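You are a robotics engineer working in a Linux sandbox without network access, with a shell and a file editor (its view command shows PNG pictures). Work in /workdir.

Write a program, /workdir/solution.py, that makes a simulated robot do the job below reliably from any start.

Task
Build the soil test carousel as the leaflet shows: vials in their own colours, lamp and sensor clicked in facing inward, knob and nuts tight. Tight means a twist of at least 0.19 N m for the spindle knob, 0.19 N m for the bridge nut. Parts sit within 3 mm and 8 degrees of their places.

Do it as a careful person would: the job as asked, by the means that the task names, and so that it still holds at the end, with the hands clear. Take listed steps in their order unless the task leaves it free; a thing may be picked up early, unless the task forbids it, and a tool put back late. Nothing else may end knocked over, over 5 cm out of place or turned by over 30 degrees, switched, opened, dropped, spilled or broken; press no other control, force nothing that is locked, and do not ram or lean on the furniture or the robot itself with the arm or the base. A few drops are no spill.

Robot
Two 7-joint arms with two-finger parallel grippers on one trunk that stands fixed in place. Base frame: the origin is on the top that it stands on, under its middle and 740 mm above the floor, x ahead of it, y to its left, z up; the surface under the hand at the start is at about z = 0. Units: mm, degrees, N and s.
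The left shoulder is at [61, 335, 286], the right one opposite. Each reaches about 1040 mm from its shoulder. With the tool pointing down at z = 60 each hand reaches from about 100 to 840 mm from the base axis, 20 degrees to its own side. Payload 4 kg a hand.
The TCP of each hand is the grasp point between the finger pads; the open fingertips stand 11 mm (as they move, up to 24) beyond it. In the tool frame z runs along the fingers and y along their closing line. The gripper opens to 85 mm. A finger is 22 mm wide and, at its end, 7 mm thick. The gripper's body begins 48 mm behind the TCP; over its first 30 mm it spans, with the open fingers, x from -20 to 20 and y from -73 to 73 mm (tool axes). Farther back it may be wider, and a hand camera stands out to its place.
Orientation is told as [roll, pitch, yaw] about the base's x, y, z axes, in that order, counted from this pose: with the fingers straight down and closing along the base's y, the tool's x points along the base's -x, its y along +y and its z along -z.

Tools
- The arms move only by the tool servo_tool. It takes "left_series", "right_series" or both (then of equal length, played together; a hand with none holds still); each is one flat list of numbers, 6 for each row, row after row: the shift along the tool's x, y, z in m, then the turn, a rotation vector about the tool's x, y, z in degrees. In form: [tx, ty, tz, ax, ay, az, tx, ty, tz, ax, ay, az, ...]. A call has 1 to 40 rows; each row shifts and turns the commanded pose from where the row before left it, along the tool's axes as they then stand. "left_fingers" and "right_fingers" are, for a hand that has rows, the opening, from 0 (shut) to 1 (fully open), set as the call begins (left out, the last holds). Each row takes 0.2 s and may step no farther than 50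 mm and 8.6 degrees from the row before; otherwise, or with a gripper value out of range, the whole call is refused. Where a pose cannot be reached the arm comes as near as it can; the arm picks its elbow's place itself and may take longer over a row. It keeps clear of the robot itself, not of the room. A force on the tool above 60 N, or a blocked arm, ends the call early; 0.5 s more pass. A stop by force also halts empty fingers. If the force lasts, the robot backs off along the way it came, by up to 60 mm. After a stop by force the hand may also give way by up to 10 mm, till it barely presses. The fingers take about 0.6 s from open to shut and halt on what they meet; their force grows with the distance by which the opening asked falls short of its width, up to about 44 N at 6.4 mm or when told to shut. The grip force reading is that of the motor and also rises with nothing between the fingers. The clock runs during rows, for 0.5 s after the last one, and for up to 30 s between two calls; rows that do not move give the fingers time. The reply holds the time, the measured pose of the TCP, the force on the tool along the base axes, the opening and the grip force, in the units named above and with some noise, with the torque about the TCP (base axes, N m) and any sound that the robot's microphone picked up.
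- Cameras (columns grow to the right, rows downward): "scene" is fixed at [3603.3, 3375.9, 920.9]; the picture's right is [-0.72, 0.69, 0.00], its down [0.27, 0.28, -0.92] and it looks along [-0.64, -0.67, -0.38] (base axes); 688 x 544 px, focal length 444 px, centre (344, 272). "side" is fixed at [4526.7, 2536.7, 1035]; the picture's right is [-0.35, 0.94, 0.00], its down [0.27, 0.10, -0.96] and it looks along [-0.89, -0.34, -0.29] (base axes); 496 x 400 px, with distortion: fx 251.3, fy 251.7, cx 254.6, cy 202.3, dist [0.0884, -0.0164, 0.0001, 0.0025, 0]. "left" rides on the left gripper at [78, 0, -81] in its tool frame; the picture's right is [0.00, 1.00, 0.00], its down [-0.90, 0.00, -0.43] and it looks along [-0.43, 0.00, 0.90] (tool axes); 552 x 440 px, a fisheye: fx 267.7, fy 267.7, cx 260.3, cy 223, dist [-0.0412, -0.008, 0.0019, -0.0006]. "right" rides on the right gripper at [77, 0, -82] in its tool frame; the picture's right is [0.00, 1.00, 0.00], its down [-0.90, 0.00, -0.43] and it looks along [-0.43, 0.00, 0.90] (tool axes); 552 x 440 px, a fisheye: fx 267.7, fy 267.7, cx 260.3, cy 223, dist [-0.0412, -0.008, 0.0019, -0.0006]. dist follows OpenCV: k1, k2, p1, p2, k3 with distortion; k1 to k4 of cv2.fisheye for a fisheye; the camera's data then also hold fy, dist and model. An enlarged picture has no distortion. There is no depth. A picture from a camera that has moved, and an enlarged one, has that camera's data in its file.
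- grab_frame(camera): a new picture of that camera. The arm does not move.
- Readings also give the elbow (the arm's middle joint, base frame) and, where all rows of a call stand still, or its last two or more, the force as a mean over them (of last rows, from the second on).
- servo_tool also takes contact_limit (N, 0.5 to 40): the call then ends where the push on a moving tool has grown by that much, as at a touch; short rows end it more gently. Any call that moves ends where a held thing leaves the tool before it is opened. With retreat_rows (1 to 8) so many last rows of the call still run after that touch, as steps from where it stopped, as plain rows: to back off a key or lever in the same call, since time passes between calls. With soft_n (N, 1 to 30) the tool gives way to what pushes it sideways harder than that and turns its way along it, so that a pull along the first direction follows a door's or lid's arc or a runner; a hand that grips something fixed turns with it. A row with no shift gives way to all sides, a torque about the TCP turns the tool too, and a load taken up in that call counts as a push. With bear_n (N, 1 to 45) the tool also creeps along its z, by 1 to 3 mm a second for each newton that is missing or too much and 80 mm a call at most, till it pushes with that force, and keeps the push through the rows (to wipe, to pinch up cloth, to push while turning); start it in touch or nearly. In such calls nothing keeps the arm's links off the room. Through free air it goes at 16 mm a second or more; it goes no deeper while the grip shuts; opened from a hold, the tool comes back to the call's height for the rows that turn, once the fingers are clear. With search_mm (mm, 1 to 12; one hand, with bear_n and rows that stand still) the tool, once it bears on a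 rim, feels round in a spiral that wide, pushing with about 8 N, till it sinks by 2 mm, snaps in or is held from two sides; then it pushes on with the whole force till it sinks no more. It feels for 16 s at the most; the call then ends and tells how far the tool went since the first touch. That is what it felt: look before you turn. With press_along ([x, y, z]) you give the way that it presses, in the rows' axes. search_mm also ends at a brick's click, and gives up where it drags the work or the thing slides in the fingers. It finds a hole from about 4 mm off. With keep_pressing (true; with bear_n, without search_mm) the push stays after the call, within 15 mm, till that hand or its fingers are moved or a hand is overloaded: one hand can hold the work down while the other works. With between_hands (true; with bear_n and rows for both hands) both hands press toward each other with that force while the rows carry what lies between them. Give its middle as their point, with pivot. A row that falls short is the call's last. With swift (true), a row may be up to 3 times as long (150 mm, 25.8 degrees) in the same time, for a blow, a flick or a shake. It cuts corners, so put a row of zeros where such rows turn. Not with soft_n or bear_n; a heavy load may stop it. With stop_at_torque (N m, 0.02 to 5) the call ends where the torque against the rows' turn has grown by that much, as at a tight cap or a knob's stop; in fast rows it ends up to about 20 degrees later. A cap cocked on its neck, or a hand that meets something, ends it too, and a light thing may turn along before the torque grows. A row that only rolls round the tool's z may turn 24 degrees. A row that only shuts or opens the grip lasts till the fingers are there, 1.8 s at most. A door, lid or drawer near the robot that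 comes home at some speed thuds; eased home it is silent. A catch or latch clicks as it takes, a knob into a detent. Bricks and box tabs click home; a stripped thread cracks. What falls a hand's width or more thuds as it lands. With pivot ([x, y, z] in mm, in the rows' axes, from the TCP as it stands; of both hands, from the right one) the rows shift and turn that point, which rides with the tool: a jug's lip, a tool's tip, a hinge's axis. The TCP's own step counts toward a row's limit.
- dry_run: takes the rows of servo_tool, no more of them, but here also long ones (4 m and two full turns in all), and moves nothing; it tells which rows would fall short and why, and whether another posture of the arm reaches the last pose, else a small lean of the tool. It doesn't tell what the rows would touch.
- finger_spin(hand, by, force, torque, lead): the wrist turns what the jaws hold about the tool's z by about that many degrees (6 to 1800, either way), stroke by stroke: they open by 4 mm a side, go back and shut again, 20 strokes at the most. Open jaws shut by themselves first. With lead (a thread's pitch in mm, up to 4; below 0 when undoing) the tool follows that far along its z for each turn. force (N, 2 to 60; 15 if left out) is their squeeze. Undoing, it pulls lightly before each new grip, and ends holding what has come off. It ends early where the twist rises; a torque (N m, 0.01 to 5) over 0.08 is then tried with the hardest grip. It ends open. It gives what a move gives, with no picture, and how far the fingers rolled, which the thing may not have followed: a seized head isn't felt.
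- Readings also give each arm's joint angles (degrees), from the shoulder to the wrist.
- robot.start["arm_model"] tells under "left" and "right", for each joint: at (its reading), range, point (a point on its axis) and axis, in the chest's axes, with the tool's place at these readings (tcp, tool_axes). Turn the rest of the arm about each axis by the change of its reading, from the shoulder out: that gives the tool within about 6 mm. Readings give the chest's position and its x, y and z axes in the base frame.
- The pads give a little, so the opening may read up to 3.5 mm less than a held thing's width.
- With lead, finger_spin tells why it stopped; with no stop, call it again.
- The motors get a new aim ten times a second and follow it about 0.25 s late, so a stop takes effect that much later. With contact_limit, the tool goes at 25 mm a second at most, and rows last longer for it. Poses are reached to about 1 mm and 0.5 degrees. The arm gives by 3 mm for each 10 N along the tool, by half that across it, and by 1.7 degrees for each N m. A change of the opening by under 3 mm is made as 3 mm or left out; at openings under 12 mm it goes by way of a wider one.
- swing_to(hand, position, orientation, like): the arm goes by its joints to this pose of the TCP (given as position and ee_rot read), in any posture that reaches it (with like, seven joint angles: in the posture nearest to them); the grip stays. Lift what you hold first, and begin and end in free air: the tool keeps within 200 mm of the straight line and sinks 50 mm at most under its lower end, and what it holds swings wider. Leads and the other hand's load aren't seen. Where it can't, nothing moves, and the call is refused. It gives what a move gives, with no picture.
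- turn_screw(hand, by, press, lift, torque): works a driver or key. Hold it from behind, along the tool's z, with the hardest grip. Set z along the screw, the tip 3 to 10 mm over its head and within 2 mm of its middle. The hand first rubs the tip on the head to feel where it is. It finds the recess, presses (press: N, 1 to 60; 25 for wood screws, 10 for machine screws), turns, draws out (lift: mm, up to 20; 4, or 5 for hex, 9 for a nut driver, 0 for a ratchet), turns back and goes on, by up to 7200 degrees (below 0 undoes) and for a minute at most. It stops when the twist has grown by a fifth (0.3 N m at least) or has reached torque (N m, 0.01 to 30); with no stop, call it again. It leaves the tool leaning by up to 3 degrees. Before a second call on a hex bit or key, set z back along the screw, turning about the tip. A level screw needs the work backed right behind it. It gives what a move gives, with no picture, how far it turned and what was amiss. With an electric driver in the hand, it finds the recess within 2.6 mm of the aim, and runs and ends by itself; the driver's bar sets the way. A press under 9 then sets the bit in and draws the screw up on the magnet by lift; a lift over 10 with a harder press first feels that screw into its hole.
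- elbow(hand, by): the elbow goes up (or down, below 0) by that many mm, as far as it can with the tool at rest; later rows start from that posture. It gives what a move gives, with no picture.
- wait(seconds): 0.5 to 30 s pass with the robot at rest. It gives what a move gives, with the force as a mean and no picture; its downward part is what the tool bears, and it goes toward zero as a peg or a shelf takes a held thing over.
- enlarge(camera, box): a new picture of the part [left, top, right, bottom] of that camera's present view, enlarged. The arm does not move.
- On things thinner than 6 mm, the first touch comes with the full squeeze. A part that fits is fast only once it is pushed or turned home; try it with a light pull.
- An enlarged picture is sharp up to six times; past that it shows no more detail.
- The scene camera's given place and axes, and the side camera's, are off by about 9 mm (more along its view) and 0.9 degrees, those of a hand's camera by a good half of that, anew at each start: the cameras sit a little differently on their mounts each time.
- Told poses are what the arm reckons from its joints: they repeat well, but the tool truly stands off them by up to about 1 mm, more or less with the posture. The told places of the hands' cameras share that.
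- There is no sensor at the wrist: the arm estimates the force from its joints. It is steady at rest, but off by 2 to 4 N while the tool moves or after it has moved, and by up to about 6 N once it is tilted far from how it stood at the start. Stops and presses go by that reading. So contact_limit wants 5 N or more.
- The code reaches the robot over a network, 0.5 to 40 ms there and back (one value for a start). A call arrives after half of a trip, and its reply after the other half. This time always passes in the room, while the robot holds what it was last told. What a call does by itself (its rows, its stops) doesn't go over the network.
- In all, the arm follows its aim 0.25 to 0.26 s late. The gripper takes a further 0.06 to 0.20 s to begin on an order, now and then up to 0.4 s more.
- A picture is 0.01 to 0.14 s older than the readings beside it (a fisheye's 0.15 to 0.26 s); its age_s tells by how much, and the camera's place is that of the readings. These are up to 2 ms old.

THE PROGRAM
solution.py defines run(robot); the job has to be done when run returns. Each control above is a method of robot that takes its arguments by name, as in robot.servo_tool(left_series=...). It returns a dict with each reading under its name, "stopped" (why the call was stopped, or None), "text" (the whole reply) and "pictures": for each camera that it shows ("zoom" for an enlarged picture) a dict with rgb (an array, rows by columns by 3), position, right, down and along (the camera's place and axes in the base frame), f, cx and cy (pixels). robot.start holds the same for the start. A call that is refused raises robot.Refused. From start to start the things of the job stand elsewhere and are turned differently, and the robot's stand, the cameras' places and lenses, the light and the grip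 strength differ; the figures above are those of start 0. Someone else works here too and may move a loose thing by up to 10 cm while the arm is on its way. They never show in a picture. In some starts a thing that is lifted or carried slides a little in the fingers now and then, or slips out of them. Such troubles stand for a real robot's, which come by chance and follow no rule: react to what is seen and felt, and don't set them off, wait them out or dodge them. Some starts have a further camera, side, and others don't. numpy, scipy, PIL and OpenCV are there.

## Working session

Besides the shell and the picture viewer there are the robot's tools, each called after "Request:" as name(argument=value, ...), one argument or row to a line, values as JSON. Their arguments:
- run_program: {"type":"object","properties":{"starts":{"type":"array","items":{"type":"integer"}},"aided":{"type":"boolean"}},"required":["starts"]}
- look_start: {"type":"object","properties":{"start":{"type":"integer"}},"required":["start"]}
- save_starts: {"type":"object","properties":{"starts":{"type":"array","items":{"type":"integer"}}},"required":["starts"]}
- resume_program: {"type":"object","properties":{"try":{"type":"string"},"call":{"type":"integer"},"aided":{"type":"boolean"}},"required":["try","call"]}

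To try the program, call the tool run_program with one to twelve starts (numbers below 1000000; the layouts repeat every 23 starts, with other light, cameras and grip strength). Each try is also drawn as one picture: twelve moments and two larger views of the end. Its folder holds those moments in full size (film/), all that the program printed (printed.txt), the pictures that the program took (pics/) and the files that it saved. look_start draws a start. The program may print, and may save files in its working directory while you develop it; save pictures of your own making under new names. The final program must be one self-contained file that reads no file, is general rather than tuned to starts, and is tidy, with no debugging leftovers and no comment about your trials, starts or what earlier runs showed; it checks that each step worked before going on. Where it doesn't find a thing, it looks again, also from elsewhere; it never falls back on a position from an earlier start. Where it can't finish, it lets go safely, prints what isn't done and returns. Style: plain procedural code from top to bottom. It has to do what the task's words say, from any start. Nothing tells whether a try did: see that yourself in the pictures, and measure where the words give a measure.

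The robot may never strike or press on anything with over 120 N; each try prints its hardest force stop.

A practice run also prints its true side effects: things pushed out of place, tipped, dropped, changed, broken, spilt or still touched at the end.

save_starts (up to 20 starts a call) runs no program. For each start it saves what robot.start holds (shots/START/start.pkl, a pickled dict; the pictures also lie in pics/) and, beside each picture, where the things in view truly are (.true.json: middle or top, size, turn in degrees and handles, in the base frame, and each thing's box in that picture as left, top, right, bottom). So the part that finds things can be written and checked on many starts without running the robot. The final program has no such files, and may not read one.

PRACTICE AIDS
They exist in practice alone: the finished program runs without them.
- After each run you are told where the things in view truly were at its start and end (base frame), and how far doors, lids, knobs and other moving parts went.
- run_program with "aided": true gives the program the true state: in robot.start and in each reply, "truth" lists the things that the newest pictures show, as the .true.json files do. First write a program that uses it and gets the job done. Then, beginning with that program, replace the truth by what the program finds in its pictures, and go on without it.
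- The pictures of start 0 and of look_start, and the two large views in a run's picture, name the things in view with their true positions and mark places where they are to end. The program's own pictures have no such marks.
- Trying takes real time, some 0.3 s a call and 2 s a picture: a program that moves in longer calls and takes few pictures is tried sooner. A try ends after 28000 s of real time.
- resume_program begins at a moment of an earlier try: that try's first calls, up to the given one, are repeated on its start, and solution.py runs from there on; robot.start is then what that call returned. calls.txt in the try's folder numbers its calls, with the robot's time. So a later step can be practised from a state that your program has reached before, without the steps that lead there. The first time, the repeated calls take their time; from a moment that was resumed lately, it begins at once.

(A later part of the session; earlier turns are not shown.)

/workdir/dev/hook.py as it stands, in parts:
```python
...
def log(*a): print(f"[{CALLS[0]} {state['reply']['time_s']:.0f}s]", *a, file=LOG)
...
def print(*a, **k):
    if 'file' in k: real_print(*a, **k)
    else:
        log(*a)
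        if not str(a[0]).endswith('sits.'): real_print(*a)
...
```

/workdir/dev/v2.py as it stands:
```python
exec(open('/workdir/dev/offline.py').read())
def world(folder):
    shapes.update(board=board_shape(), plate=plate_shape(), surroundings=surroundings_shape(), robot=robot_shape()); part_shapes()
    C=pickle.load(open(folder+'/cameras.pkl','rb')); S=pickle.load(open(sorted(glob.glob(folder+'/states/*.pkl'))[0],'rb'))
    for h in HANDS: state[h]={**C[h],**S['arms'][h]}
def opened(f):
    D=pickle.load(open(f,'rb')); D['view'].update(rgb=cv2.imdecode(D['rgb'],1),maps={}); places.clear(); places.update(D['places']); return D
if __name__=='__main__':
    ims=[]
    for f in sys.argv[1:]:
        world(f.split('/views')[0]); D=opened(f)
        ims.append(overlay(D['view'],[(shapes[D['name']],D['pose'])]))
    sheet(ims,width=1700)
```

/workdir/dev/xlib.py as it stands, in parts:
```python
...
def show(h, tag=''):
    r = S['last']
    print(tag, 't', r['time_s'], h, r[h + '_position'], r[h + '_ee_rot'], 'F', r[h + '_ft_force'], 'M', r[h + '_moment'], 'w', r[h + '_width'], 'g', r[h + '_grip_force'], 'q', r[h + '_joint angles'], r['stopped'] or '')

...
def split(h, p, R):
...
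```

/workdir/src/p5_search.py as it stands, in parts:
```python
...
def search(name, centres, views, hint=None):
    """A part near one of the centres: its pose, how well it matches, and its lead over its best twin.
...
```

```bash
cd /workdir && cp -r src src_017 && cat > dev/sum.py <<'E'
import sys,re,collections
for d in sys.argv[1:]:
    L=open(d+'/log.txt').read().split('\n')
    moves=collections.Counter(); 
    for l in L:
        m=re.search(r'MOVE (.*?) (left|right) (\w+) cost',l)
        if m: moves[m[1]]+=1
    print('==',d,{k:v for k,v in moves.items() if v>1})
    cur=''; stops=0
    for l in L:
        if 'MOVE' in l: cur=re.search(r'MOVE (.*?) (left|right)',l)[1]
        if re.search(r'FIND|BAR|RETIGHTEN|Error|Not done|DRY|out of reach|left the|thud|crack',l): print('  ',cur,'|',l[:170])
        m=re.search(r'grasp (.*) (\d+)/(\d+) x(\S+) y(\S+) z(\S+) a(\S+)',l)
        if m and (abs(float(m[4]))>1.6 or abs(float(m[6]))>1 or abs(float(m[7]))>2 or int(m[2])<0.35*int(m[3])): print('  ',l[:120])
        if 'insert' in l and 'False' in l: print('  ',l[:120])
        m=re.search(r'misfit (.*) \[\s*(\S+)\s+(\S+)\s+(\S+)\s*\]',l)
        if m and (float(m[2])>1.8 or 1.4<abs(float(m[3]))<50 and m[1] not in('lamp','sensor') or float(m[4])>3): print('  ',l[:120])
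E
python dev/sum.py runs/017_start{6,1,0,3} | cut -c1-200
```

```text
== runs/017_start6 {'lamp': 3, 'sensor': 3}
    | [38 65s] FIND ['bearing', 'carousel', 'knob'] None
   bearing | [323 499s]     r {} [ 0.7  0.3 72.1] [0.0, 0.1, -179.9] F [-1.2, 0.2, 0.5] w 21.6 stopped in row 7 (right hand): the held thing left the tool; the commanded pose is now t
   [473 916s]   misfit orange vial [ 1.9 -0.6  0. ]
   [517 978s]   grasp purple vial 54/123 x-1.9 y-0.7 z-0.2 a-0.2
   [572 1066s]   grasp lamp 97/153 x0.8 y-0.6 z-1.7 a-1.3
   [774 1371s]   grasp spacer 1 52/102 x-1.0 y-0.4 z0.7 a-8.6
   [808 1427s]   grasp spacer 2 52/110 x0.3 y-0.1 z-1.4 a1.2
   [906 1746s]   grasp nut 2 26/76 x0.8 y-0.5 z0.1 a-0.3
   nut 2 | [929 1954s] FIND ['nut 2'] [449.43  72.54 127.1 ]
   nut 2 | [1067 2175s] FIND ['nut 2'] None
== runs/017_start1 {'bearing': 2, 'lamp': 2, 'sensor': 2}
    | [38 62s] FIND ['bearing', 'carousel', 'knob'] None
   [356 741s]   grasp yellow vial 61/123 x2.7 y-0.6 z-3.2 a-2.1
   [360 749s]   grasp yellow vial 64/126 x-2.4 y0.7 z2.4 a1.1
   [539 1031s]   grasp lamp 85/157 x0.7 y-0.4 z2.4 a0.6
   [655 1217s]   grasp spacer 1 57/110 x-1.2 y-0.1 z-0.3 a7.7
   [724 1324s]   grasp bridge 127/212 x-1.1 y-0.5 z-1.0 a-2.1
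   [756 1364s]   grasp nut 1 32/69 x-0.6 y-0.2 z2.4 a-0.6
   [827 1838s]   grasp funnel 93/133 x0.7 y0.4 z-1.2 a-0.0
== runs/017_start0 {'yellow vial': 2, 'lamp': 3, 'sensor': 5, 'bridge': 2, 'nut 2': 2, 'nut 1': 2}
    | [40 77s] FIND ['bearing', 'carousel', 'knob'] None
   [309 680s]   grasp green vial 77/144 x-2.3 y-0.0 z1.7 a-0.4
   yellow vial | [330 721s]   BAR right (85.7,287.9,59.6 t180.0)
   [393 804s]   misfit orange vial [ 2.  -0.5  0. ]
   [464 916s]   grasp blue vial 64/130 x-2.3 y0.6 z-0.2 a0.7
   [495 958s]   grasp lamp 85/140 x-1.4 y0.1 z1.1 a0.1
   [522 998s]   grasp lamp 47/63 x2.6 y0.2 z-0.9 a-0.2
   sensor | [583 1098s]     r {} [ 73.3 386.  220.5] [-0.1, -20.1, 140.6] F [-0.2, -1.4, -1.5] w 67.3  right hand out of reach, approached as far as the arm can: row 8 (row 8: the ar
   sensor | [583 1100s]   BAR right (73.1,384.1,35.5 t160.1)
   sensor | [592 1116s] DRY right hand would fall short: row 1, 2 (row 1: the arm would meet the other arm; short by 242.0 mm and 0.0 degrees; another posture of the arm reaches the 
   sensor | [594 1117s]   BAR right (29.0,-237.2,44.8 t142.0)
   sensor | [595 1117s] DRY right hand would fall short: row 1, 2 (row 1: the arm would meet the other arm; short by 242.0 mm and 0.0 degrees; another posture of the arm reaches the 
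   sensor | [597 1119s]   BAR right (-40.0,-206.2,44.5 t142.1)
   sensor | [598 1119s] DRY right hand would fall short: row 1, 2, 3 (row 1: the arm would meet the other arm; short by 242.0 mm and 0.0 degrees; another posture of the arm reaches t
   sensor | [600 1121s]   BAR right (119.6,64.0,44.5 t142.3)
   sensor | [601 1121s] DRY right hand would fall short: row 1, 2 (row 1: the arm would meet the other arm; short by 242.0 mm and 0.0 degrees; another posture of the arm reaches the 
   sensor | [603 1123s]   BAR right (27.2,-238.6,44.5 t142.5)
   sensor | [604 1123s] DRY right hand would fall short: row 1, 2, 3 (row 1: the arm would meet the other arm; short by 242.0 mm and 0.0 degrees; another posture of the arm reaches t
   sensor | [606 1125s]   BAR right (117.8,63.1,44.5 t142.5)
   sensor | [607 1125s] DRY right hand would fall short: row 1, 2 (row 1: the arm would meet the other arm; short by 242.0 mm and 0.0 degrees; another posture of the arm reaches the 
   sensor | [609 1127s]   BAR right (-41.8,-207.1,44.5 t142.5)
   sensor | [610 1127s] DRY right hand would fall short: row 1, 2 (row 1: the arm would meet the other arm; short by 242.0 mm and 0.0 degrees; another posture of the arm reaches the 
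   sensor | [612 1128s]   BAR right (88.2,-186.9,44.5 t142.6)
   sensor | [613 1128s] DRY right hand would fall short: row 1, 2 (row 1: the arm would meet the other arm; short by 242.0 mm and 0.0 degrees; another posture of the arm reaches the 
   sensor | [615 1130s]   BAR right (-90.1,-156.4,44.5 t142.6)
   sensor | [620 1138s] DRY right hand would fall short: row 1, 2, 3 (row 1: the arm would meet the other arm; short by 229.0 mm and 0.0 degrees; another posture of the arm reaches t
   sensor | [621 1138s] DRY right hand would fall short: row 1, 2, 3 (row 1: the arm would meet the other arm; short by 229.0 mm and 0.0 degrees; another posture of the arm reaches t
   sensor | [622 1138s] DRY right hand would fall short: row 1, 2, 3, 4, 5, 6 (row 1: the arm would meet the other arm; short by 229.0 mm and 0.0 degrees; another posture of the arm 
   sensor | [623 1138s] DRY right hand would fall short: row 1, 2, 3, 4, 5 (row 1: the arm would meet the other arm; short by 229.0 mm and 0.0 degrees; another posture of the arm rea
   sensor | [624 1138s] DRY right hand would fall short: row 1, 2, 3, 4 (row 1: the arm would meet the other arm; short by 229.0 mm and 0.0 degrees; another posture of the arm reache
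   sensor | [625 1138s] DRY right hand would fall short: row 1, 2, 3, 4, 5, 6, 7, 8, 9, 10, 11 (row 1: the arm would meet the other arm; short by 229.0 mm and 0.0 degrees; another po
   sensor | [626 1138s] DRY right hand would fall short: row 1, 2, 3 (row 1: the arm would meet the other arm; short by 229.0 mm and 0.0 degrees; another posture of the arm reaches t
   sensor | [627 1138s] DRY right hand would fall short: row 1, 2, 3 (row 1: the arm would meet the other arm; short by 229.0 mm and 0.0 degrees; another posture of the arm reaches t
   sensor | [628 1138s] DRY right hand would fall short: row 1, 2, 3, 4, 5, 6 (row 1: the arm would meet the other arm; short by 229.0 mm and 0.0 degrees; another posture of the arm 
   sensor | [629 1138s] DRY right hand would fall short: row 1, 2, 3, 4, 5 (row 1: the arm would meet the other arm; short by 229.0 mm and 0.0 degrees; another posture of the arm rea
   sensor | [630 1138s] DRY right hand would fall short: row 1, 2, 3, 4 (row 1: the arm would meet the other arm; short by 229.0 mm and 0.0 degrees; another posture of the arm reache
   sensor | [631 1138s] DRY right hand would fall short: row 1, 2, 3, 4, 5, 6, 7, 8, 9, 10, 11 (row 1: the arm would meet the other arm; short by 229.0 mm and 0.0 degrees; another po
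   sensor | [632 1138s] DRY right hand would fall short: row 1, 2, 3, 4, 5, 6 (row 1: the arm would meet the other arm; short by 229.0 mm and 0.0 degrees; another posture of the arm 
   sensor | [633 1138s] DRY right hand would fall short: row 1, 2, 3, 4 (row 1: the arm would meet the other arm; short by 229.0 mm and 0.0 degrees; another posture of the arm reache
   sensor | [634 1138s] DRY right hand would fall short: row 1, 2, 3 (row 1: the arm would meet the other arm; short by 229.0 mm and 0.0 degrees; another posture of the arm reaches t
   sensor | [635 1138s] DRY right hand would fall short: row 1, 2, 3 (row 1: the arm would meet the other arm; short by 229.0 mm and 0.0 degrees; another posture of the arm reaches t
   sensor | [636 1138s] DRY right hand would fall short: row 1, 2, 3, 4 (row 1: the arm would meet the other arm; short by 229.0 mm and 0.0 degrees; another posture of the arm reache
   sensor | [637 1138s] DRY right hand would fall short: row 1, 2, 3, 4, 5, 6, 7, 8, 9 (row 1: the arm would meet the other arm; short by 229.0 mm and 0.0 degrees; another posture of
   sensor | [638 1138s] DRY right hand would fall short: row 1, 2, 3, 4, 5, 6 (row 1: the arm would meet the other arm; short by 229.0 mm and 0.0 degrees; another posture of the arm 
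   sensor | [639 1138s] DRY right hand would fall short: row 1, 2, 3, 4 (row 1: the arm would meet the other arm; short by 229.0 mm and 0.0 degrees; another posture of the arm reache
   sensor | [640 1138s] DRY right hand would fall short: row 1, 2, 3 (row 1: the arm would meet the other arm; short by 229.0 mm and 0.0 degrees; another posture of the arm reaches t
   sensor | [641 1138s] DRY right hand would fall short: row 1, 2, 3 (row 1: the arm would meet the other arm; short by 229.0 mm and 0.0 degrees; another posture of the arm reaches t
   sensor | [642 1138s] DRY right hand would fall short: row 1, 2, 3, 4 (row 1: the arm would meet the other arm; short by 229.0 mm and 0.0 degrees; another posture of the arm reache
   sensor | [643 1138s] DRY right hand would fall short: row 1, 2, 3, 4, 5, 6, 7, 8, 9 (row 1: the arm would meet the other arm; short by 229.0 mm and 0.0 degrees; another posture of
   sensor | [643 1138s] FIND ['sensor'] [110.64 264.78  15.98]
   sensor | [644 1138s] DRY right hand would fall short: row 1, 2 (row 1: the arm would meet the other arm; short by 229.0 mm and 0.0 degrees; another posture of the arm reaches the 
   sensor | [645 1138s] DRY right hand would fall short: row 1, 2, 3, 4 (row 1: the arm would meet the other arm; short by 229.0 mm and 0.0 degrees; another posture of the arm reache
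   sensor | [646 1138s] DRY right hand would fall short: row 1, 2 (row 1: the arm would meet the other arm; short by 229.0 mm and 0.0 degrees; another posture of the arm reaches the 
   sensor | [647 1138s] DRY right hand would fall short: row 1, 2, 3, 4, 5 (row 1: the arm would meet the other arm; short by 229.0 mm and 0.0 degrees; another posture of the arm rea
   sensor | [648 1138s] DRY right hand would fall short: row 1, 2, 3, 4, 5 (row 1: the arm would meet the other arm; short by 229.0 mm and 0.0 degrees; another posture of the arm rea
   sensor | [649 1138s] DRY right hand would fall short: row 1, 2, 3 (row 1: the arm would meet the other arm; short by 229.0 mm and 0.0 degrees; another posture of the arm reaches t
   sensor | [650 1138s] DRY right hand would fall short: row 1, 2 (row 1: the arm would meet the other arm; short by 229.0 mm and 0.0 degrees; another posture of the arm reaches the 
   sensor | [651 1138s] DRY right hand would fall short: row 1, 2, 3, 4 (row 1: the arm would meet the other arm; short by 229.0 mm and 0.0 degrees; another posture of the arm reache
   sensor | [652 1138s] DRY right hand would fall short: row 1, 2 (row 1: the arm would meet the other arm; short by 229.0 mm and 0.0 degrees; another posture of the arm reaches the 
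   sensor | [653 1138s] DRY right hand would fall short: row 1, 2, 3, 4, 5 (row 1: the arm would meet the other arm; short by 229.0 mm and 0.0 degrees; another posture of the arm rea
   sensor | [654 1138s] DRY right hand would fall short: row 1, 2, 3, 4, 5 (row 1: the arm would meet the other arm; short by 229.0 mm and 0.0 degrees; another posture of the arm rea
   sensor | [655 1138s] DRY right hand would fall short: row 1, 2, 3 (row 1: the arm would meet the other arm; short by 229.0 mm and 0.0 degrees; another posture of the arm reaches t
   sensor | [656 1138s] DRY right hand would fall short: row 1, 2 (row 1: the arm would meet the other arm; short by 229.0 mm and 0.0 degrees; another posture of the arm reaches the 
   sensor | [657 1138s] DRY right hand would fall short: row 1, 2, 3, 4 (row 1: the arm would meet the other arm; short by 229.0 mm and 0.0 degrees; another posture of the arm reache
   sensor | [658 1138s] DRY right hand would fall short: row 1, 2 (row 1: the arm would meet the other arm; short by 229.0 mm and 0.0 degrees; another posture of the arm reaches the 
   sensor | [659 1138s] DRY right hand would fall short: row 1, 2, 3, 4, 5 (row 1: the arm would meet the other arm; short by 229.0 mm and 0.0 degrees; another posture of the arm rea
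   sensor | [660 1138s] DRY right hand would fall short: row 1, 2, 3, 4, 5 (row 1: the arm would meet the other arm; short by 229.0 mm and 0.0 degrees; another posture of the arm rea
   sensor | [661 1138s] DRY right hand would fall short: row 1, 2, 3 (row 1: the arm would meet the other arm; short by 229.0 mm and 0.0 degrees; another posture of the arm reaches t
   sensor | [662 1138s] DRY right hand would fall short: row 1, 2 (row 1: the arm would meet the other arm; short by 229.0 mm and 0.0 degrees; another posture of the arm reaches the 
   sensor | [663 1138s] DRY right hand would fall short: row 1, 2 (row 1: the arm would meet the other arm; short by 229.0 mm and 0.0 degrees; another posture of the arm reaches the 
   sensor | [664 1138s] DRY right hand would fall short: row 1, 2 (row 1: the arm would meet the other arm; short by 229.0 mm and 0.0 degrees; another posture of the arm reaches the 
   sensor | [665 1138s] DRY right hand would fall short: row 1, 2 (row 1: the arm would meet the other arm; short by 229.0 mm and 0.0 degrees; another posture of the arm reaches the 
   sensor | [666 1138s] DRY right hand would fall short: row 1, 2 (row 1: the arm would meet the other arm; short by 229.0 mm and 0.0 degrees; another posture of the arm reaches the 
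   sensor | [667 1138s] DRY right hand would fall short: row 1, 2 (row 1: the arm would meet the other arm; short by 229.0 mm and 0.0 degrees; another posture of the arm reaches the 
   sensor | [668 1138s] DRY right hand would fall short: row 1, 2 (row 1: the arm would meet the other arm; short by 229.0 mm and 0.0 degrees; another posture of the arm reaches the 
   sensor | [669 1138s] DRY right hand would fall short: row 1, 2 (row 1: the arm would meet the other arm; short by 229.0 mm and 0.0 degrees; another posture of the arm reaches the 
   sensor | [670 1138s] DRY right hand would fall short: row 1, 2 (row 1: the arm would meet the other arm; short by 229.0 mm and 0.0 degrees; another posture of the arm reaches the 
   sensor | [671 1138s] DRY right hand would fall short: row 1, 2 (row 1: the arm would meet the other arm; short by 229.0 mm and 0.0 degrees; another posture of the arm reaches the 
   sensor | [672 1138s] DRY right hand would fall short: row 1, 2 (row 1: the arm would meet the other arm; short by 229.0 mm and 0.0 degrees; another posture of the arm reaches the 
   sensor | [673 1138s] DRY right hand would fall short: row 1, 2 (row 1: the arm would meet the other arm; short by 229.0 mm and 0.0 degrees; another posture of the arm reaches the 
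   sensor | [674 1138s] DRY right hand would fall short: row 1, 2 (row 1: the arm would meet the other arm; short by 229.0 mm and 0.0 degrees; another posture of the arm reaches the 
   sensor | [675 1138s] DRY right hand would fall short: row 1, 2 (row 1: the arm would meet the other arm; short by 229.0 mm and 0.0 degrees; another posture of the arm reaches the 
   sensor | [676 1138s] DRY right hand would fall short: row 1, 2 (row 1: the arm would meet the other arm; short by 229.0 mm and 0.0 degrees; another posture of the arm reaches the 
   sensor | [677 1138s] DRY right hand would fall short: row 1, 2 (row 1: the arm would meet the other arm; short by 229.0 mm and 0.0 degrees; another posture of the arm reaches the 
   sensor | [678 1138s] DRY right hand would fall short: row 1, 2 (row 1: the arm would meet the other arm; short by 229.0 mm and 0.0 degrees; another posture of the arm reaches the 
   sensor | [679 1138s] DRY right hand would fall short: row 1, 2 (row 1: the arm would meet the other arm; short by 229.0 mm and 0.0 degrees; another posture of the arm reaches the 
< truncated lines 109-518 >
...oulder); short by 13.0 mm and 4.0 degr
   sensor | [1096 1201s] DRY left hand would fall short: row 1, 2, 3, 4, 5, 6, 7, 8, 9, 10, 11, 12 (row 1: joint 3, 6 at its end (1 is at the shoulder); short by 12.0 mm and 5.0 degr
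   sensor | [1097 1201s] DRY left hand would fall short: row 1, 2, 3, 4, 5, 6, 7, 8, 9, 10, 11, 12, 13 (row 1: joint 3, 6 at its end (1 is at the shoulder); short by 23.0 mm and 10.0
   sensor | [1098 1201s] DRY left hand would fall short: row 1, 2, 3, 4, 5, 6, 7, 8, 9, 10 (row 1: joint 3, 6 at its end (1 is at the shoulder); short by 18.0 mm and 4.0 degrees; ano
   sensor | [1099 1201s] DRY left hand would fall short: row 1, 2, 3, 4, 5, 6, 7, 8, 9, 10 (row 1: joint 3, 6 at its end (1 is at the shoulder); short by 18.0 mm and 5.0 degrees; ano
   sensor | [1100 1201s] DRY left hand would fall short: row 1, 2, 3, 4, 5, 6, 7, 8, 9, 10, 11 (row 1: joint 3, 6 at its end (1 is at the shoulder); short by 16.0 mm and 5.0 degrees;
   sensor | [1101 1201s] DRY left hand would fall short: row 1, 2, 3, 4, 5, 6, 7, 8, 9, 10, 11, 12 (row 1: joint 3, 6 at its end (1 is at the shoulder); short by 13.0 mm and 4.0 degr
   sensor | [1102 1201s] DRY left hand would fall short: row 1, 2, 3, 4, 5, 6, 7, 8, 9, 10, 11, 12 (row 1: joint 3, 6 at its end (1 is at the shoulder); short by 12.0 mm and 5.0 degr
   sensor | [1103 1201s] DRY left hand would fall short: row 1, 2, 3, 4, 5, 6, 7, 8, 9, 10, 11, 12, 13 (row 1: joint 3, 6 at its end (1 is at the shoulder); short by 23.0 mm and 10.0
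   sensor | [1104 1201s] DRY left hand would fall short: row 1, 2 (row 1: joint 3, 6 at its end (1 is at the shoulder); short by 35.0 mm and 3.0 degrees; another posture of the arm r
   sensor | [1105 1201s] DRY left hand would fall short: row 1, 2 (row 1: joint 3, 6 at its end (1 is at the shoulder); short by 42.0 mm and 5.0 degrees; another posture of the arm r
   sensor | [1106 1201s] DRY left hand would fall short: row 1 (row 1: joint 3, 6 at its end (1 is at the shoulder); short by 36.0 mm and 4.0 degrees; another posture of the arm reac
   sensor | [1107 1201s] DRY left hand would fall short: row 1, 2 (row 1: joint 3, 6 at its end (1 is at the shoulder); short by 34.0 mm and 6.0 degrees; another posture of the arm r
   sensor | [1108 1201s] DRY left hand would fall short: row 1, 2, 3 (row 1: joint 3, 6 at its end (1 is at the shoulder); short by 34.0 mm and 8.0 degrees; another posture of the ar
   sensor | [1109 1201s] DRY left hand would fall short: row 1, 2, 3, 4 (row 1: joint 3, 6 at its end (1 is at the shoulder); short by 23.0 mm and 2.0 degrees; another posture of the
   sensor | [1110 1201s] DRY left hand would fall short: row 1, 2 (row 1: joint 3, 6 at its end (1 is at the shoulder); short by 35.0 mm and 3.0 degrees; another posture of the arm r
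   sensor | [1111 1201s] DRY left hand would fall short: row 1, 2 (row 1: joint 3, 6 at its end (1 is at the shoulder); short by 42.0 mm and 5.0 degrees; another posture of the arm r
   sensor | [1112 1201s] DRY left hand would fall short: row 1 (row 1: joint 3, 6 at its end (1 is at the shoulder); short by 36.0 mm and 4.0 degrees; another posture of the arm reac
   sensor | [1113 1201s] DRY left hand would fall short: row 1, 2 (row 1: joint 3, 6 at its end (1 is at the shoulder); short by 34.0 mm and 6.0 degrees; another posture of the arm r
   sensor | [1114 1201s] DRY left hand would fall short: row 1, 2, 3 (row 1: joint 3, 6 at its end (1 is at the shoulder); short by 34.0 mm and 8.0 degrees; another posture of the ar
   sensor | [1115 1201s] DRY left hand would fall short: row 1, 2, 3, 4 (row 1: joint 3, 6 at its end (1 is at the shoulder); short by 23.0 mm and 2.0 degrees; another posture of the
   sensor | [1116 1201s] DRY left hand would fall short: row 1, 2, 3, 4, 5, 6 (row 1: joint 3, 6 at its end (1 is at the shoulder); short by 25.0 mm and 4.0 degrees; another posture 
   sensor | [1117 1201s] DRY left hand would fall short: row 1, 2, 3, 4, 5, 6, 7, 8, 9 (row 1: joint 3, 6 at its end (1 is at the shoulder); short by 17.0 mm and 3.0 degrees; another
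   sensor | [1118 1201s] DRY left hand would fall short: row 1, 2, 3, 4, 5, 6 (row 1: joint 3, 6 at its end (1 is at the shoulder); short by 15.0 mm and 2.0 degrees; another posture 
   sensor | [1119 1201s] DRY left hand would fall short: row 1, 2, 3, 4, 5, 6 (row 1: joint 3, 6 at its end (1 is at the shoulder); short by 20.0 mm and 4.0 degrees; another posture 
   sensor | [1120 1201s] DRY left hand would fall short: row 1, 2, 3, 4, 5, 6, 7, 8, 9 (row 1: joint 3, 6 at its end (1 is at the shoulder); short by 16.0 mm and 4.0 degrees; another
   sensor | [1121 1201s] DRY left hand would fall short: row 1, 2, 3, 4, 5, 6, 7, 8 (row 1: joint 3, 6 at its end (1 is at the shoulder); short by 19.0 mm and 4.0 degrees; another po
   sensor | [1122 1201s] DRY left hand would fall short: row 1, 2, 3, 4, 5, 6 (row 1: joint 3, 6 at its end (1 is at the shoulder); short by 25.0 mm and 4.0 degrees; another posture 
   sensor | [1123 1201s] DRY left hand would fall short: row 1, 2, 3, 4, 5, 6, 7, 8, 9 (row 1: joint 3, 6 at its end (1 is at the shoulder); short by 17.0 mm and 3.0 degrees; another
   sensor | [1124 1201s] DRY left hand would fall short: row 1, 2, 3, 4, 5, 6 (row 1: joint 3, 6 at its end (1 is at the shoulder); short by 15.0 mm and 2.0 degrees; another posture 
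   sensor | [1125 1201s] DRY left hand would fall short: row 1, 2, 3, 4, 5, 6 (row 1: joint 3, 6 at its end (1 is at the shoulder); short by 20.0 mm and 4.0 degrees; another posture 
   sensor | [1126 1201s] DRY left hand would fall short: row 1, 2, 3, 4, 5, 6, 7, 8, 9 (row 1: joint 3, 6 at its end (1 is at the shoulder); short by 16.0 mm and 4.0 degrees; another
   sensor | [1127 1201s] DRY left hand would fall short: row 1, 2, 3, 4, 5, 6, 7, 8 (row 1: joint 3, 6 at its end (1 is at the shoulder); short by 19.0 mm and 4.0 degrees; another po
   sensor | [1134 1223s]     r {} [-23.4 554.9 205.4] [15.8, 15.3, -178.0] F [-0.3, -0.3, -0.2] w 85.1  right hand out of reach, approached as far as the arm can: row 24 (row 24: the
   [1165 1300s]   grasp sensor 89/163 x2.0 y-0.4 z2.6 a-0.9
   [1266 1445s]   grasp spacer 1 53/109 x-1.6 y-0.1 z-0.2 a14.9
   bridge | [1321 1539s]     l {} [-12.4 252.8  67.7] [-0.1, -10.0, -179.7] F [-0.2, 0.8, 0.6] w 0.0 stopped in row 5 (left hand): the held thing left the tool; the commanded pose is
   bridge | [1321 1541s] FIND ['bridge'] [247.1 174.3  20. ]
   [1486 2135s]   misfit nut 1 [0.9 2.4 0. ]
   nut 1 | [1486 2135s] RETIGHTEN nut 1
== runs/017_start3 {'blue vial': 2, 'lamp': 3, 'sensor': 5, 'spacer 1': 2}
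    | [38 65s] FIND ['bearing', 'carousel', 'knob'] None
   bearing | [326 524s]     l {} [-0.1 -0.3 67.6] [-0.5, -0.1, 179.8] F [-0.6, 1.2, 0.0] w 22.4 stopped in row 6 (left hand): the held thing left the tool; the commanded pose is now t
   [377 608s]   grasp knob 19/70 x0.6 y-0.2 z0.1 a-0.0
   blue vial | [532 1031s]   BAR right (-85.9,399.3,54.2 t170.0)
   [554 1064s]   grasp yellow vial 33/122 x-1.5 y-0.7 z-0.1 a0.3
   [710 1295s]   grasp sensor 50/159 x0.3 y-1.0 z0.1 a-0.1
   sensor | [729 1334s]   BAR left (26.6,-232.4,38.1 t135.4)
   [749 1363s]   grasp sensor 57/86 x-2.0 y0.2 z2.5 a-0.6
   [865 1509s]   insert sensor False (26.3,73.4,49.1 t0.1)
   [946 1629s]   grasp spacer 1 31/83 x-5.4 y-0.6 z1.7 a6.3
   spacer 1 | [969 1661s] FIND ['spacer 1'] [510.02 -87.23 145.96]
   spacer 1 | [1020 1750s] DRY right hand would fall short: row 7, 8, 9, 10, 11, 12, 13 (row 7: the arm would meet the other arm; short by 46.0 mm and 6.0 degrees; another posture of t
   spacer 1 | [1021 1750s] DRY right hand would fall short: row 7, 8, 9, 10, 11, 12, 13 (row 7: the arm would meet the other arm; short by 79.0 mm and 6.0 degrees; another posture of t
   spacer 1 | [1022 1750s] DRY right hand would fall short: row 7, 8, 9, 10, 11, 12, 13 (row 7: the arm would meet the other arm; short by 46.0 mm and 6.0 degrees; another posture of t
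   spacer 1 | [1023 1750s] DRY right hand would fall short: row 7, 8, 9, 10, 11, 12, 13 (row 7: the arm would meet the other arm; short by 79.0 mm and 6.0 degrees; another posture of t
   spacer 1 | [1024 1750s] DRY right hand would fall short: row 7, 8, 9, 10, 11, 12, 13 (row 7: the arm would meet the other arm; short by 46.0 mm and 6.0 degrees; another posture of t
   spacer 1 | [1025 1750s] DRY right hand would fall short: row 7, 8, 9, 10, 11, 12, 13 (row 7: the arm would meet the other arm; short by 79.0 mm and 6.0 degrees; another posture of t
   spacer 1 | [1026 1750s] DRY right hand would fall short: row 7, 8, 9, 10, 11, 12, 13 (row 7: the arm would meet the other arm; short by 46.0 mm and 6.0 degrees; another posture of t
   spacer 1 | [1027 1750s] DRY right hand would fall short: row 7, 8, 9, 10, 11, 12, 13 (row 7: the arm would meet the other arm; short by 79.0 mm and 6.0 degrees; another posture of t
   spacer 1 | [1115 1876s] DRY right hand would fall short: row 11, 12, 13 (row 11: the arm would meet the other arm; short by 11.0 mm and 0.0 degrees; another posture of the arm reach
   spacer 1 | [1116 1876s] DRY right hand would fall short: row 11, 12, 13 (row 11: the arm would meet the other arm; short by 11.0 mm and 0.0 degrees; another posture of the arm reach
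   spacer 1 | [1117 1876s] DRY right hand would fall short: row 11, 12, 13 (row 11: the arm would meet the other arm; short by 11.0 mm and 0.0 degrees; another posture of the arm reach
   spacer 1 | [1118 1876s] DRY right hand would fall short: row 11, 12, 13 (row 11: the arm would meet the other arm; short by 11.0 mm and 0.0 degrees; another posture of the arm reach
   spacer 1 | [1118 1876s] FIND ['spacer 1'] None
   spacer 1 | [1149 1919s] DRY right hand would fall short: row 6, 7, 8, 9, 10, 11, 12, 13 (row 6: the arm would meet the other arm; short by 20.0 mm and 1.0 degrees; another posture o
   spacer 1 | [1150 1919s] DRY right hand would fall short: row 6, 7, 8, 9, 10, 11, 12, 13 (row 6: the arm would meet the other arm; short by 18.0 mm and 2.0 degrees; another posture o
   spacer 1 | [1151 1919s] DRY right hand would fall short: row 7, 8, 9, 10, 11, 12, 13 (row 7: the arm would meet the other arm; short by 41.0 mm and 9.0 degrees; another posture of t
   spacer 1 | [1152 1919s] DRY right hand would fall short: row 6, 7, 8, 9, 10, 11, 12, 13 (row 6: the arm would meet the other arm; short by 12.0 mm and 1.0 degrees; another posture o
   spacer 1 | [1153 1919s] DRY right hand would fall short: row 6, 7, 8, 9, 10, 11, 12, 13 (row 6: the arm would meet the other arm; short by 26.0 mm and 2.0 degrees; another posture o
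   spacer 1 | [1154 1919s] DRY right hand would fall short: row 6, 7, 8, 9, 10, 11, 12, 13 (row 6: the arm would meet the other arm; short by 26.0 mm and 1.0 degrees; another posture o
   spacer 1 | [1155 1919s] DRY right hand would fall short: row 6, 7, 8, 9, 10, 11, 12, 13 (row 6: the arm would meet the other arm; short by 20.0 mm and 1.0 degrees; another posture o
   spacer 1 | [1156 1919s] DRY right hand would fall short: row 6, 7, 8, 9, 10, 11, 12, 13 (row 6: the arm would meet the other arm; short by 18.0 mm and 2.0 degrees; another posture o
   spacer 1 | [1157 1919s] DRY right hand would fall short: row 7, 8, 9, 10, 11, 12, 13 (row 7: the arm would meet the other arm; short by 41.0 mm and 9.0 degrees; another posture of t
   spacer 1 | [1158 1919s] DRY right hand would fall short: row 6, 7, 8, 9, 10, 11, 12, 13 (row 6: the arm would meet the other arm; short by 12.0 mm and 1.0 degrees; another posture o
   spacer 1 | [1159 1919s] DRY right hand would fall short: row 6, 7, 8, 9, 10, 11, 12, 13 (row 6: the arm would meet the other arm; short by 26.0 mm and 2.0 degrees; another posture o
   spacer 1 | [1160 1919s] DRY right hand would fall short: row 6, 7, 8, 9, 10, 11, 12, 13 (row 6: the arm would meet the other arm; short by 26.0 mm and 1.0 degrees; another posture o
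   spacer 1 | [1161 1919s] DRY right hand would fall short: row 6, 7, 8, 9, 10, 11, 12, 13 (row 6: the arm would meet the other arm; short by 20.0 mm and 1.0 degrees; another posture o
   spacer 1 | [1162 1919s] DRY right hand would fall short: row 6, 7, 8, 9, 10, 11, 12, 13 (row 6: the arm would meet the other arm; short by 26.0 mm and 2.0 degrees; another posture o
   spacer 1 | [1163 1919s] DRY right hand would fall short: row 6, 7, 8, 9, 10, 11, 12, 13 (row 6: the arm would meet the other arm; short by 18.0 mm and 2.0 degrees; another posture o
   spacer 1 | [1164 1919s] DRY right hand would fall short: row 7, 8, 9, 10, 11, 12, 13 (row 7: the arm would meet the other arm; short by 41.0 mm and 9.0 degrees; another posture of t
   spacer 1 | [1165 1919s] DRY right hand would fall short: row 6, 7, 8, 9, 10, 11, 12, 13 (row 6: the arm would meet the other arm; short by 12.0 mm and 1.0 degrees; another posture o
   spacer 1 | [1166 1919s] DRY right hand would fall short: row 6, 7, 8, 9, 10, 11, 12, 13 (row 6: the arm would meet the other arm; short by 26.0 mm and 1.0 degrees; another posture o
   spacer 1 | [1167 1919s] DRY right hand would fall short: row 6, 7, 8, 9, 10, 11, 12, 13 (row 6: the arm would meet the other arm; short by 20.0 mm and 1.0 degrees; another posture o
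   spacer 1 | [1168 1919s] DRY right hand would fall short: row 6, 7, 8, 9, 10, 11, 12, 13 (row 6: the arm would meet the other arm; short by 26.0 mm and 2.0 degrees; another posture o
   spacer 1 | [1169 1919s] DRY right hand would fall short: row 6, 7, 8, 9, 10, 11, 12, 13 (row 6: the arm would meet the other arm; short by 18.0 mm and 2.0 degrees; another posture o
   spacer 1 | [1170 1919s] DRY right hand would fall short: row 7, 8, 9, 10, 11, 12, 13 (row 7: the arm would meet the other arm; short by 41.0 mm and 9.0 degrees; another posture of t
   spacer 1 | [1171 1919s] DRY right hand would fall short: row 6, 7, 8, 9, 10, 11, 12, 13 (row 6: the arm would meet the other arm; short by 12.0 mm and 1.0 degrees; another posture o
   spacer 1 | [1172 1919s] DRY right hand would fall short: row 6, 7, 8, 9, 10, 11, 12, 13 (row 6: the arm would meet the other arm; short by 26.0 mm and 1.0 degrees; another posture o
   spacer 1 | [1260 2042s] DRY right hand would fall short: row 12, 13 (row 12: the arm would meet the other arm; short by 159.0 mm and 5.0 degrees; another posture of the arm reaches 
   spacer 1 | [1261 2042s] DRY right hand would fall short: row 12, 13 (row 12: the arm would meet the other arm; short by 159.0 mm and 5.0 degrees; another posture of the arm reaches 
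   spacer 1 | [1262 2042s] DRY right hand would fall short: row 12, 13 (row 12: the arm would meet the other arm; short by 159.0 mm and 5.0 degrees; another posture of the arm reaches 
   spacer 1 | [1263 2042s] DRY right hand would fall short: row 12, 13 (row 12: the arm would meet the other arm; short by 159.0 mm and 5.0 degrees; another posture of the arm reaches 
   spacer 1 | [1263 2042s] Not done: spacer 1, spacer 2, bridge, nut 1, nut 2, funnel.
```

View /workdir/runs/017_start6/film.png

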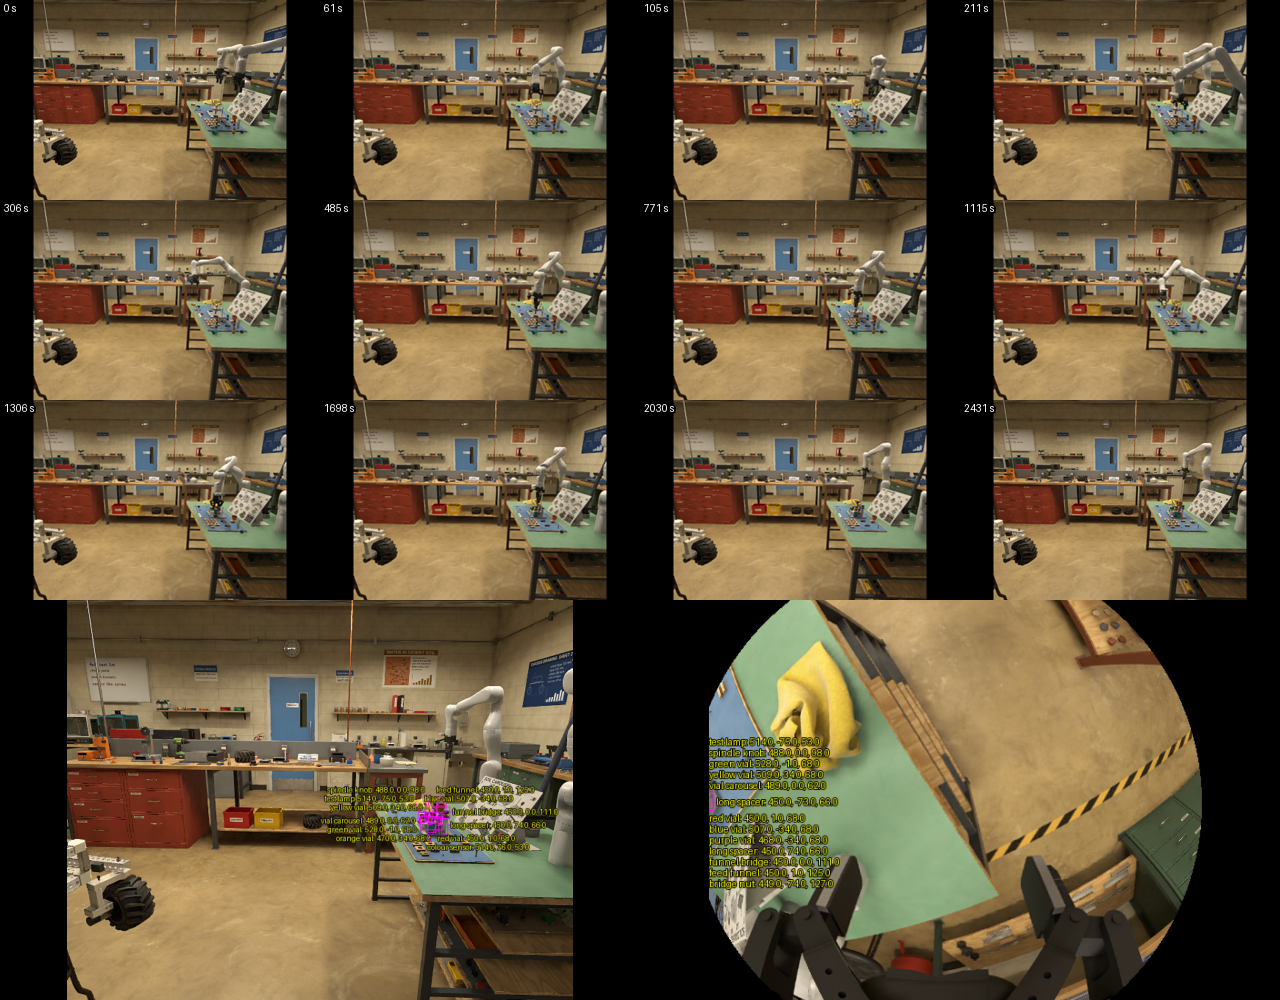

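```bash
cd /workdir && python - <<'E'
s=open('dev/sum.py').read()
s=s.replace("if re.search(r'FIND|BAR|RETIGHTEN|Error|Not done|DRY|out of reach|left the|thud|crack',l): print('  ',cur,'|',l[:170])",
"""if 'DRY' in l: stops+=1
        elif re.search(r'FIND|BAR|RETIGHTEN|Error|Not done|out of reach|left the|thud|crack',l) and "'carousel', 'knob'" not in l and not (pressing and 'left the' in l):
            shown+=1
            if shown<14: print('  ',cur,'|',re.sub(r'\\{.*?\\} | F \\[.*?\\]','',l)[:170])
        if 'PRESS' in l: pressing=True
        if 'MOVE' in l: pressing=False""").replace("cur=''; stops=0","cur=''; stops=shown=0; pressing=False")
s+="    print('   dry refusals',stops,'|',[l for l in L if 'built' in l or 'Not done' in l])\n"
open('dev/sum.py','w').write(s)
E
cat > dev/show.sh <<'E'
#!/bin/bash
# show.sh folder from to
awk -v a=$2 -v b=$3 '{n=substr($1,2)+0} n>=a && n<=b' /workdir/runs/$1/log.txt | grep -v DRY | sed -E "s/\{'contact_limit': ([0-9]+)\}/L\1/; s/stopped in row ([0-9]+) \((left|right) hand\): (F~|the force on the tool changed).*/STOP\1/; s/ +/ /g; s/\{'by.*'lead': 1.0\}/spin/" | cut -c1-${4:-170}
E
chmod +x dev/show.sh; dev/show.sh 017_start3 935 975; echo; dev/show.sh 017_start3 695 935 | grep -E "MOVE|grasp|insert|BAR|search|goal|PRESS|snap"
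```

```text
[935 1614s] fit drift_of 46/93 d [ 0.68 -1.29 -0.02] rot [ 0.8 -0.2 0. ]
[936 1614s] r L10 [ -84.5 -318.2 87. ] [0.9, 2.1, 75.4] F [1.1, -1.3, 0.6] w 32.8 
[937 1617s] r L8 [ -84.5 -318.2 62.1] [1.0, 2.1, 75.4] F [-1.1, -1.3, 1.1] w 32.8 
[941 1622s] r {} [ -84.3 -317.5 62.1] [1.0, 2.1, 75.5] F [-1.8, -1.4, 1.4] w 18.0 
[946 1629s] grasp spacer 1 31/83 x-5.4 y-0.6 z1.7 a6.3
[950 1633s] grasp spacer 1 30/82 x-0.3 y-0.3 z0.0 a-0.1
[951 1633s] fit seen_goal 115/226 d [ 2.29 -0.99 -0.27] rot [-0. 0. 0.]
[951 1633s] goal (-36.7,-75.3,26.0 t0.0)
[954 1636s] r L7 [-33.9 -80.1 160.6] [0.3, -6.8, 170.3] F [-1.7, 0.5, 1.4] w 18.0 STOP14
[955 1639s] r L7 [-33.9 -80. 160.3] [0.5, -6.6, 170.3] F [-2.8, 0.9, 1.9] w 18.0 STOP3
[956 1640s] r L12 [-33.9 -80. 160.1] [0.5, -6.7, 170.4] F [-2.8, 0.9, 1.7] w 18.0 STOP5
[957 1642s] r L12 [-34. -79.8 159.8] [0.5, -6.7, 170.4] F [-2.2, 0.2, 1.8] w 18.0 STOP5
[957 1643s] insert spacer 1 True (-37.9,-73.0,105.5 t0.5)
[966 1653s] fit follow_plate 71/133 d [1.53 0.3 0. ] rot [-0. -0. 0.1]
[966 1653s] search spacer 1 2 (-38.3,-71.5,109.5 t0.0) [-0.14 0.12] 75.4
[969 1661s] fit follow_plate 84/176 d [-0.24 -0.28 0. ] rot [ 0. 0. -0.]
[969 1661s] search spacer 1 3 (-39.1,-68.6,101.3 t4.6) [-0.12 0.16] 74.3
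[969 1661s] FIND ['spacer 1'] [510.02 -87.23 145.96]

[695 1263s] search lamp 2 (26.1,-78.1,26.5 t0.9) [0.64 0.64] 4.0
[698 1272s] search lamp 3 (26.0,-78.0,26.9 t0.0) [0.71 0.62] 13.6
[698 1272s] MOVE sensor right lying cost 10.5 lean 1/0 w52/67 grasp [12.8 -0. 26. ] from (28.9,138.5,26.4 t89.6) to (-10.2,-267.3,25.9 t90.0) cpu 110
[710 1295s] grasp sensor 50/159 x0.3 y-1.0 z0.1 a-0.1
[722 1312s] search sensor 2 (-11.1,-266.5,25.8 t89.6) [0.81 0.68] 29.2
[722 1312s] MOVE sensor left upright cost 6.3 lean 45/45 w29/44 grasp [11.9 2.4 51.9] from (-11.1,-266.5,25.8 t89.6) to (11.7,-248.5,10.7 t0.0) cpu 113
[729 1334s] BAR left (26.6,-232.4,38.1 t135.4)
[736 1342s] search sensor 2 (-10.2,-268.6,27.5 t90.1) [0.81 0.66] 24.7
[736 1342s] MOVE sensor left upright cost 6.2 lean 45/45 w29/44 grasp [11.9 2.5 51.9] from (-10.2,-268.6,27.5 t90.1) to (71.6,-211.8,10.7 t0.0) cpu 115
[749 1363s] grasp sensor 57/86 x-2.0 y0.2 z2.5 a-0.6
[753 1366s] grasp sensor 56/86 x0.2 y-0.2 z-0.0 a-0.2
[765 1384s] search sensor 2 (72.2,-212.2,12.7 t0.0) [0.77 0.64] 12.1
[765 1384s] MOVE sensor right seat cost 1.5 lean 10/10 w30/45 grasp [ 0. 3.4 65.4] from (72.2,-212.2,12.7 t0.0) to (26.2,78.0,27.0 t0.0) cpu 119
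[781 1417s] grasp sensor 34/80 x-0.4 y-0.4 z0.0 a-0.1
[782 1417s] fit seen_goal 41/153 d [0.97 2.46 0.18] rot [ 0. -0. -0.]
[782 1417s] goal (26.2,78.0,27.0 t0.0)
[865 1509s] insert sensor False (26.3,73.4,49.1 t0.1)
[869 1518s] grasp sensor 43/77 x-0.0 y-0.7 z0.1 a-0.1
[881 1535s] search sensor 2 (9.2,-249.9,10.7 t0.0) [0.72 0.59] 6.1
[881 1535s] MOVE sensor right seat cost 1.0 lean 10/10 w30/45 grasp [-0. -2.9 62.5] from (9.2,-249.9,10.7 t0.0) to (26.2,78.0,27.0 t0.0) cpu 123
[893 1554s] grasp sensor 64/149 x-0.2 y-0.7 z-0.0 a0.3
[894 1554s] fit seen_goal 81/140 d [1.51 0.66 0.21] rot [-0. -0. 0.]
[894 1554s] goal (25.6,76.5,27.1 t0.0)
[897 1558s] insert sensor True (26.4,76.5,27.9 t0.0)
[906 1569s] search sensor 2 (26.3,78.2,28.1 t0.0) [0.73 0.72] 17.9
[906 1569s] PRESS sensor
[915 1581s] r {} [ 26.3 78.5 102.6] [0.0, 0.2, -149.8] F [-3.6, -8.3, 25.5] w 0.0 heard: snap
[923 1591s] search sensor 2 (26.0,78.4,27.1 t0.0) [0.73 0.71] 14.0
[923 1591s] MOVE spacer 1 right seat cost 0.5 lean 1/0 w18/33 grasp [ 0. 0. 53.4] from (-85.2,-317.1,13.9 t0.5) to (-38.8,-74.0,26.0 t0.0) cpu 131
[932 1608s] search spacer 1 2 (-86.4,-316.7,8.9 t2.3) [0.48 0.57] 122.0
[932 1608s] MOVE spacer 1 right seat cost 0.5 lean 2/0 w18/33 grasp [ 0. 0. 53.4] from (-86.4,-316.7,8.9 t2.3) to (-38.8,-74.0,26.0 t0.0) cpu 135
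```

```bash
cd /workdir && dev/show.sh 017_start3 781 800; head -4 runs/017_start3/log.txt | cut -c1-200; ls runs/017_start3/views | awk '$1>="0780" && $1<="0970"' | tr '\n' ' '; python dev/v2.py runs/017_start3/views/{0781,0782,0946,0951}* runs/017_start3/views/092[89]*exam* runs/017_start3/views/096[2-6]*exam*
```

```text
[781 1417s] grasp sensor 34/80 x-0.4 y-0.4 z0.0 a-0.1
[782 1417s] fit seen_goal 41/153 d [0.97 2.46 0.18] rot [ 0. -0. -0.]
[782 1417s] goal (26.2,78.0,27.0 t0.0)
[788 1422s] r L7 [ 27. 75.3 101.4] [0.1, 9.9, -45.5] F [0.0, -1.6, 0.7] w 30.0 STOP6
[789 1424s] r L7 [ 27. 75.2 101.4] [0.1, 9.8, -45.5] F [-0.3, -1.2, 0.6] w 30.0 STOP4
[790 1426s] r L7 [ 26.8 75.1 104.2] [-0.2, 10.2, -45.6] F [-0.9, -2.3, -0.9] w 30.0 
[792 1427s] r L7 [ 26.8 76.5 101.3] [-0.3, 10.2, -45.5] F [0.2, -1.0, 1.6] w 30.0 STOP6
[793 1429s] r L7 [ 26.8 76.5 101.3] [-0.3, 10.2, -45.6] F [0.5, -1.6, 1.1] w 30.0 STOP4
[794 1430s] r L7 [ 26.8 76.2 104.9] [-0.2, 10.2, -45.6] F [-0.7, -1.0, -1.6] w 30.0 
[800 1436s] r L7 [ 26.5 73.7 101.8] [-0.3, 10.2, -45.6] F [0.9, -0.6, 2.1] w 30.0 STOP5
[38 65s] mount left [ -2.     7.01 -10.59] [-0.08  0.67 -0.37]
[38 65s] mount right [-8.15 -2.05  1.81] [-0.5   0.    1.06]
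[38 65s] plate [487.22  -9.12   0.  ] [ 0.    0.   44.77] board [486.36  -8.6    0.  ]
[38 65s] FIND ['bearing', 'carousel', 'knob'] None
0781_measured_grasp.pkl 0782_seen_goal.pkl 0869_measured_grasp.pkl 0878_examine.pkl 0881_examine.pkl 0884_drift_of.pkl 0893_measured_grasp.pkl 0894_seen_goal.pkl 0903_examine.pkl 0906_examine.pkl 0920_examine.pkl 0923_examine.pkl 0926_drift_of.pkl 0929_examine.pkl 0932_examine.pkl 0935_drift_of.pkl 0946_measured_grasp.pkl 0950_measured_grasp.pkl 0951_seen_goal.pkl 0963_examine.pkl 0966_examine.pkl 0969_examine.pkl 
```

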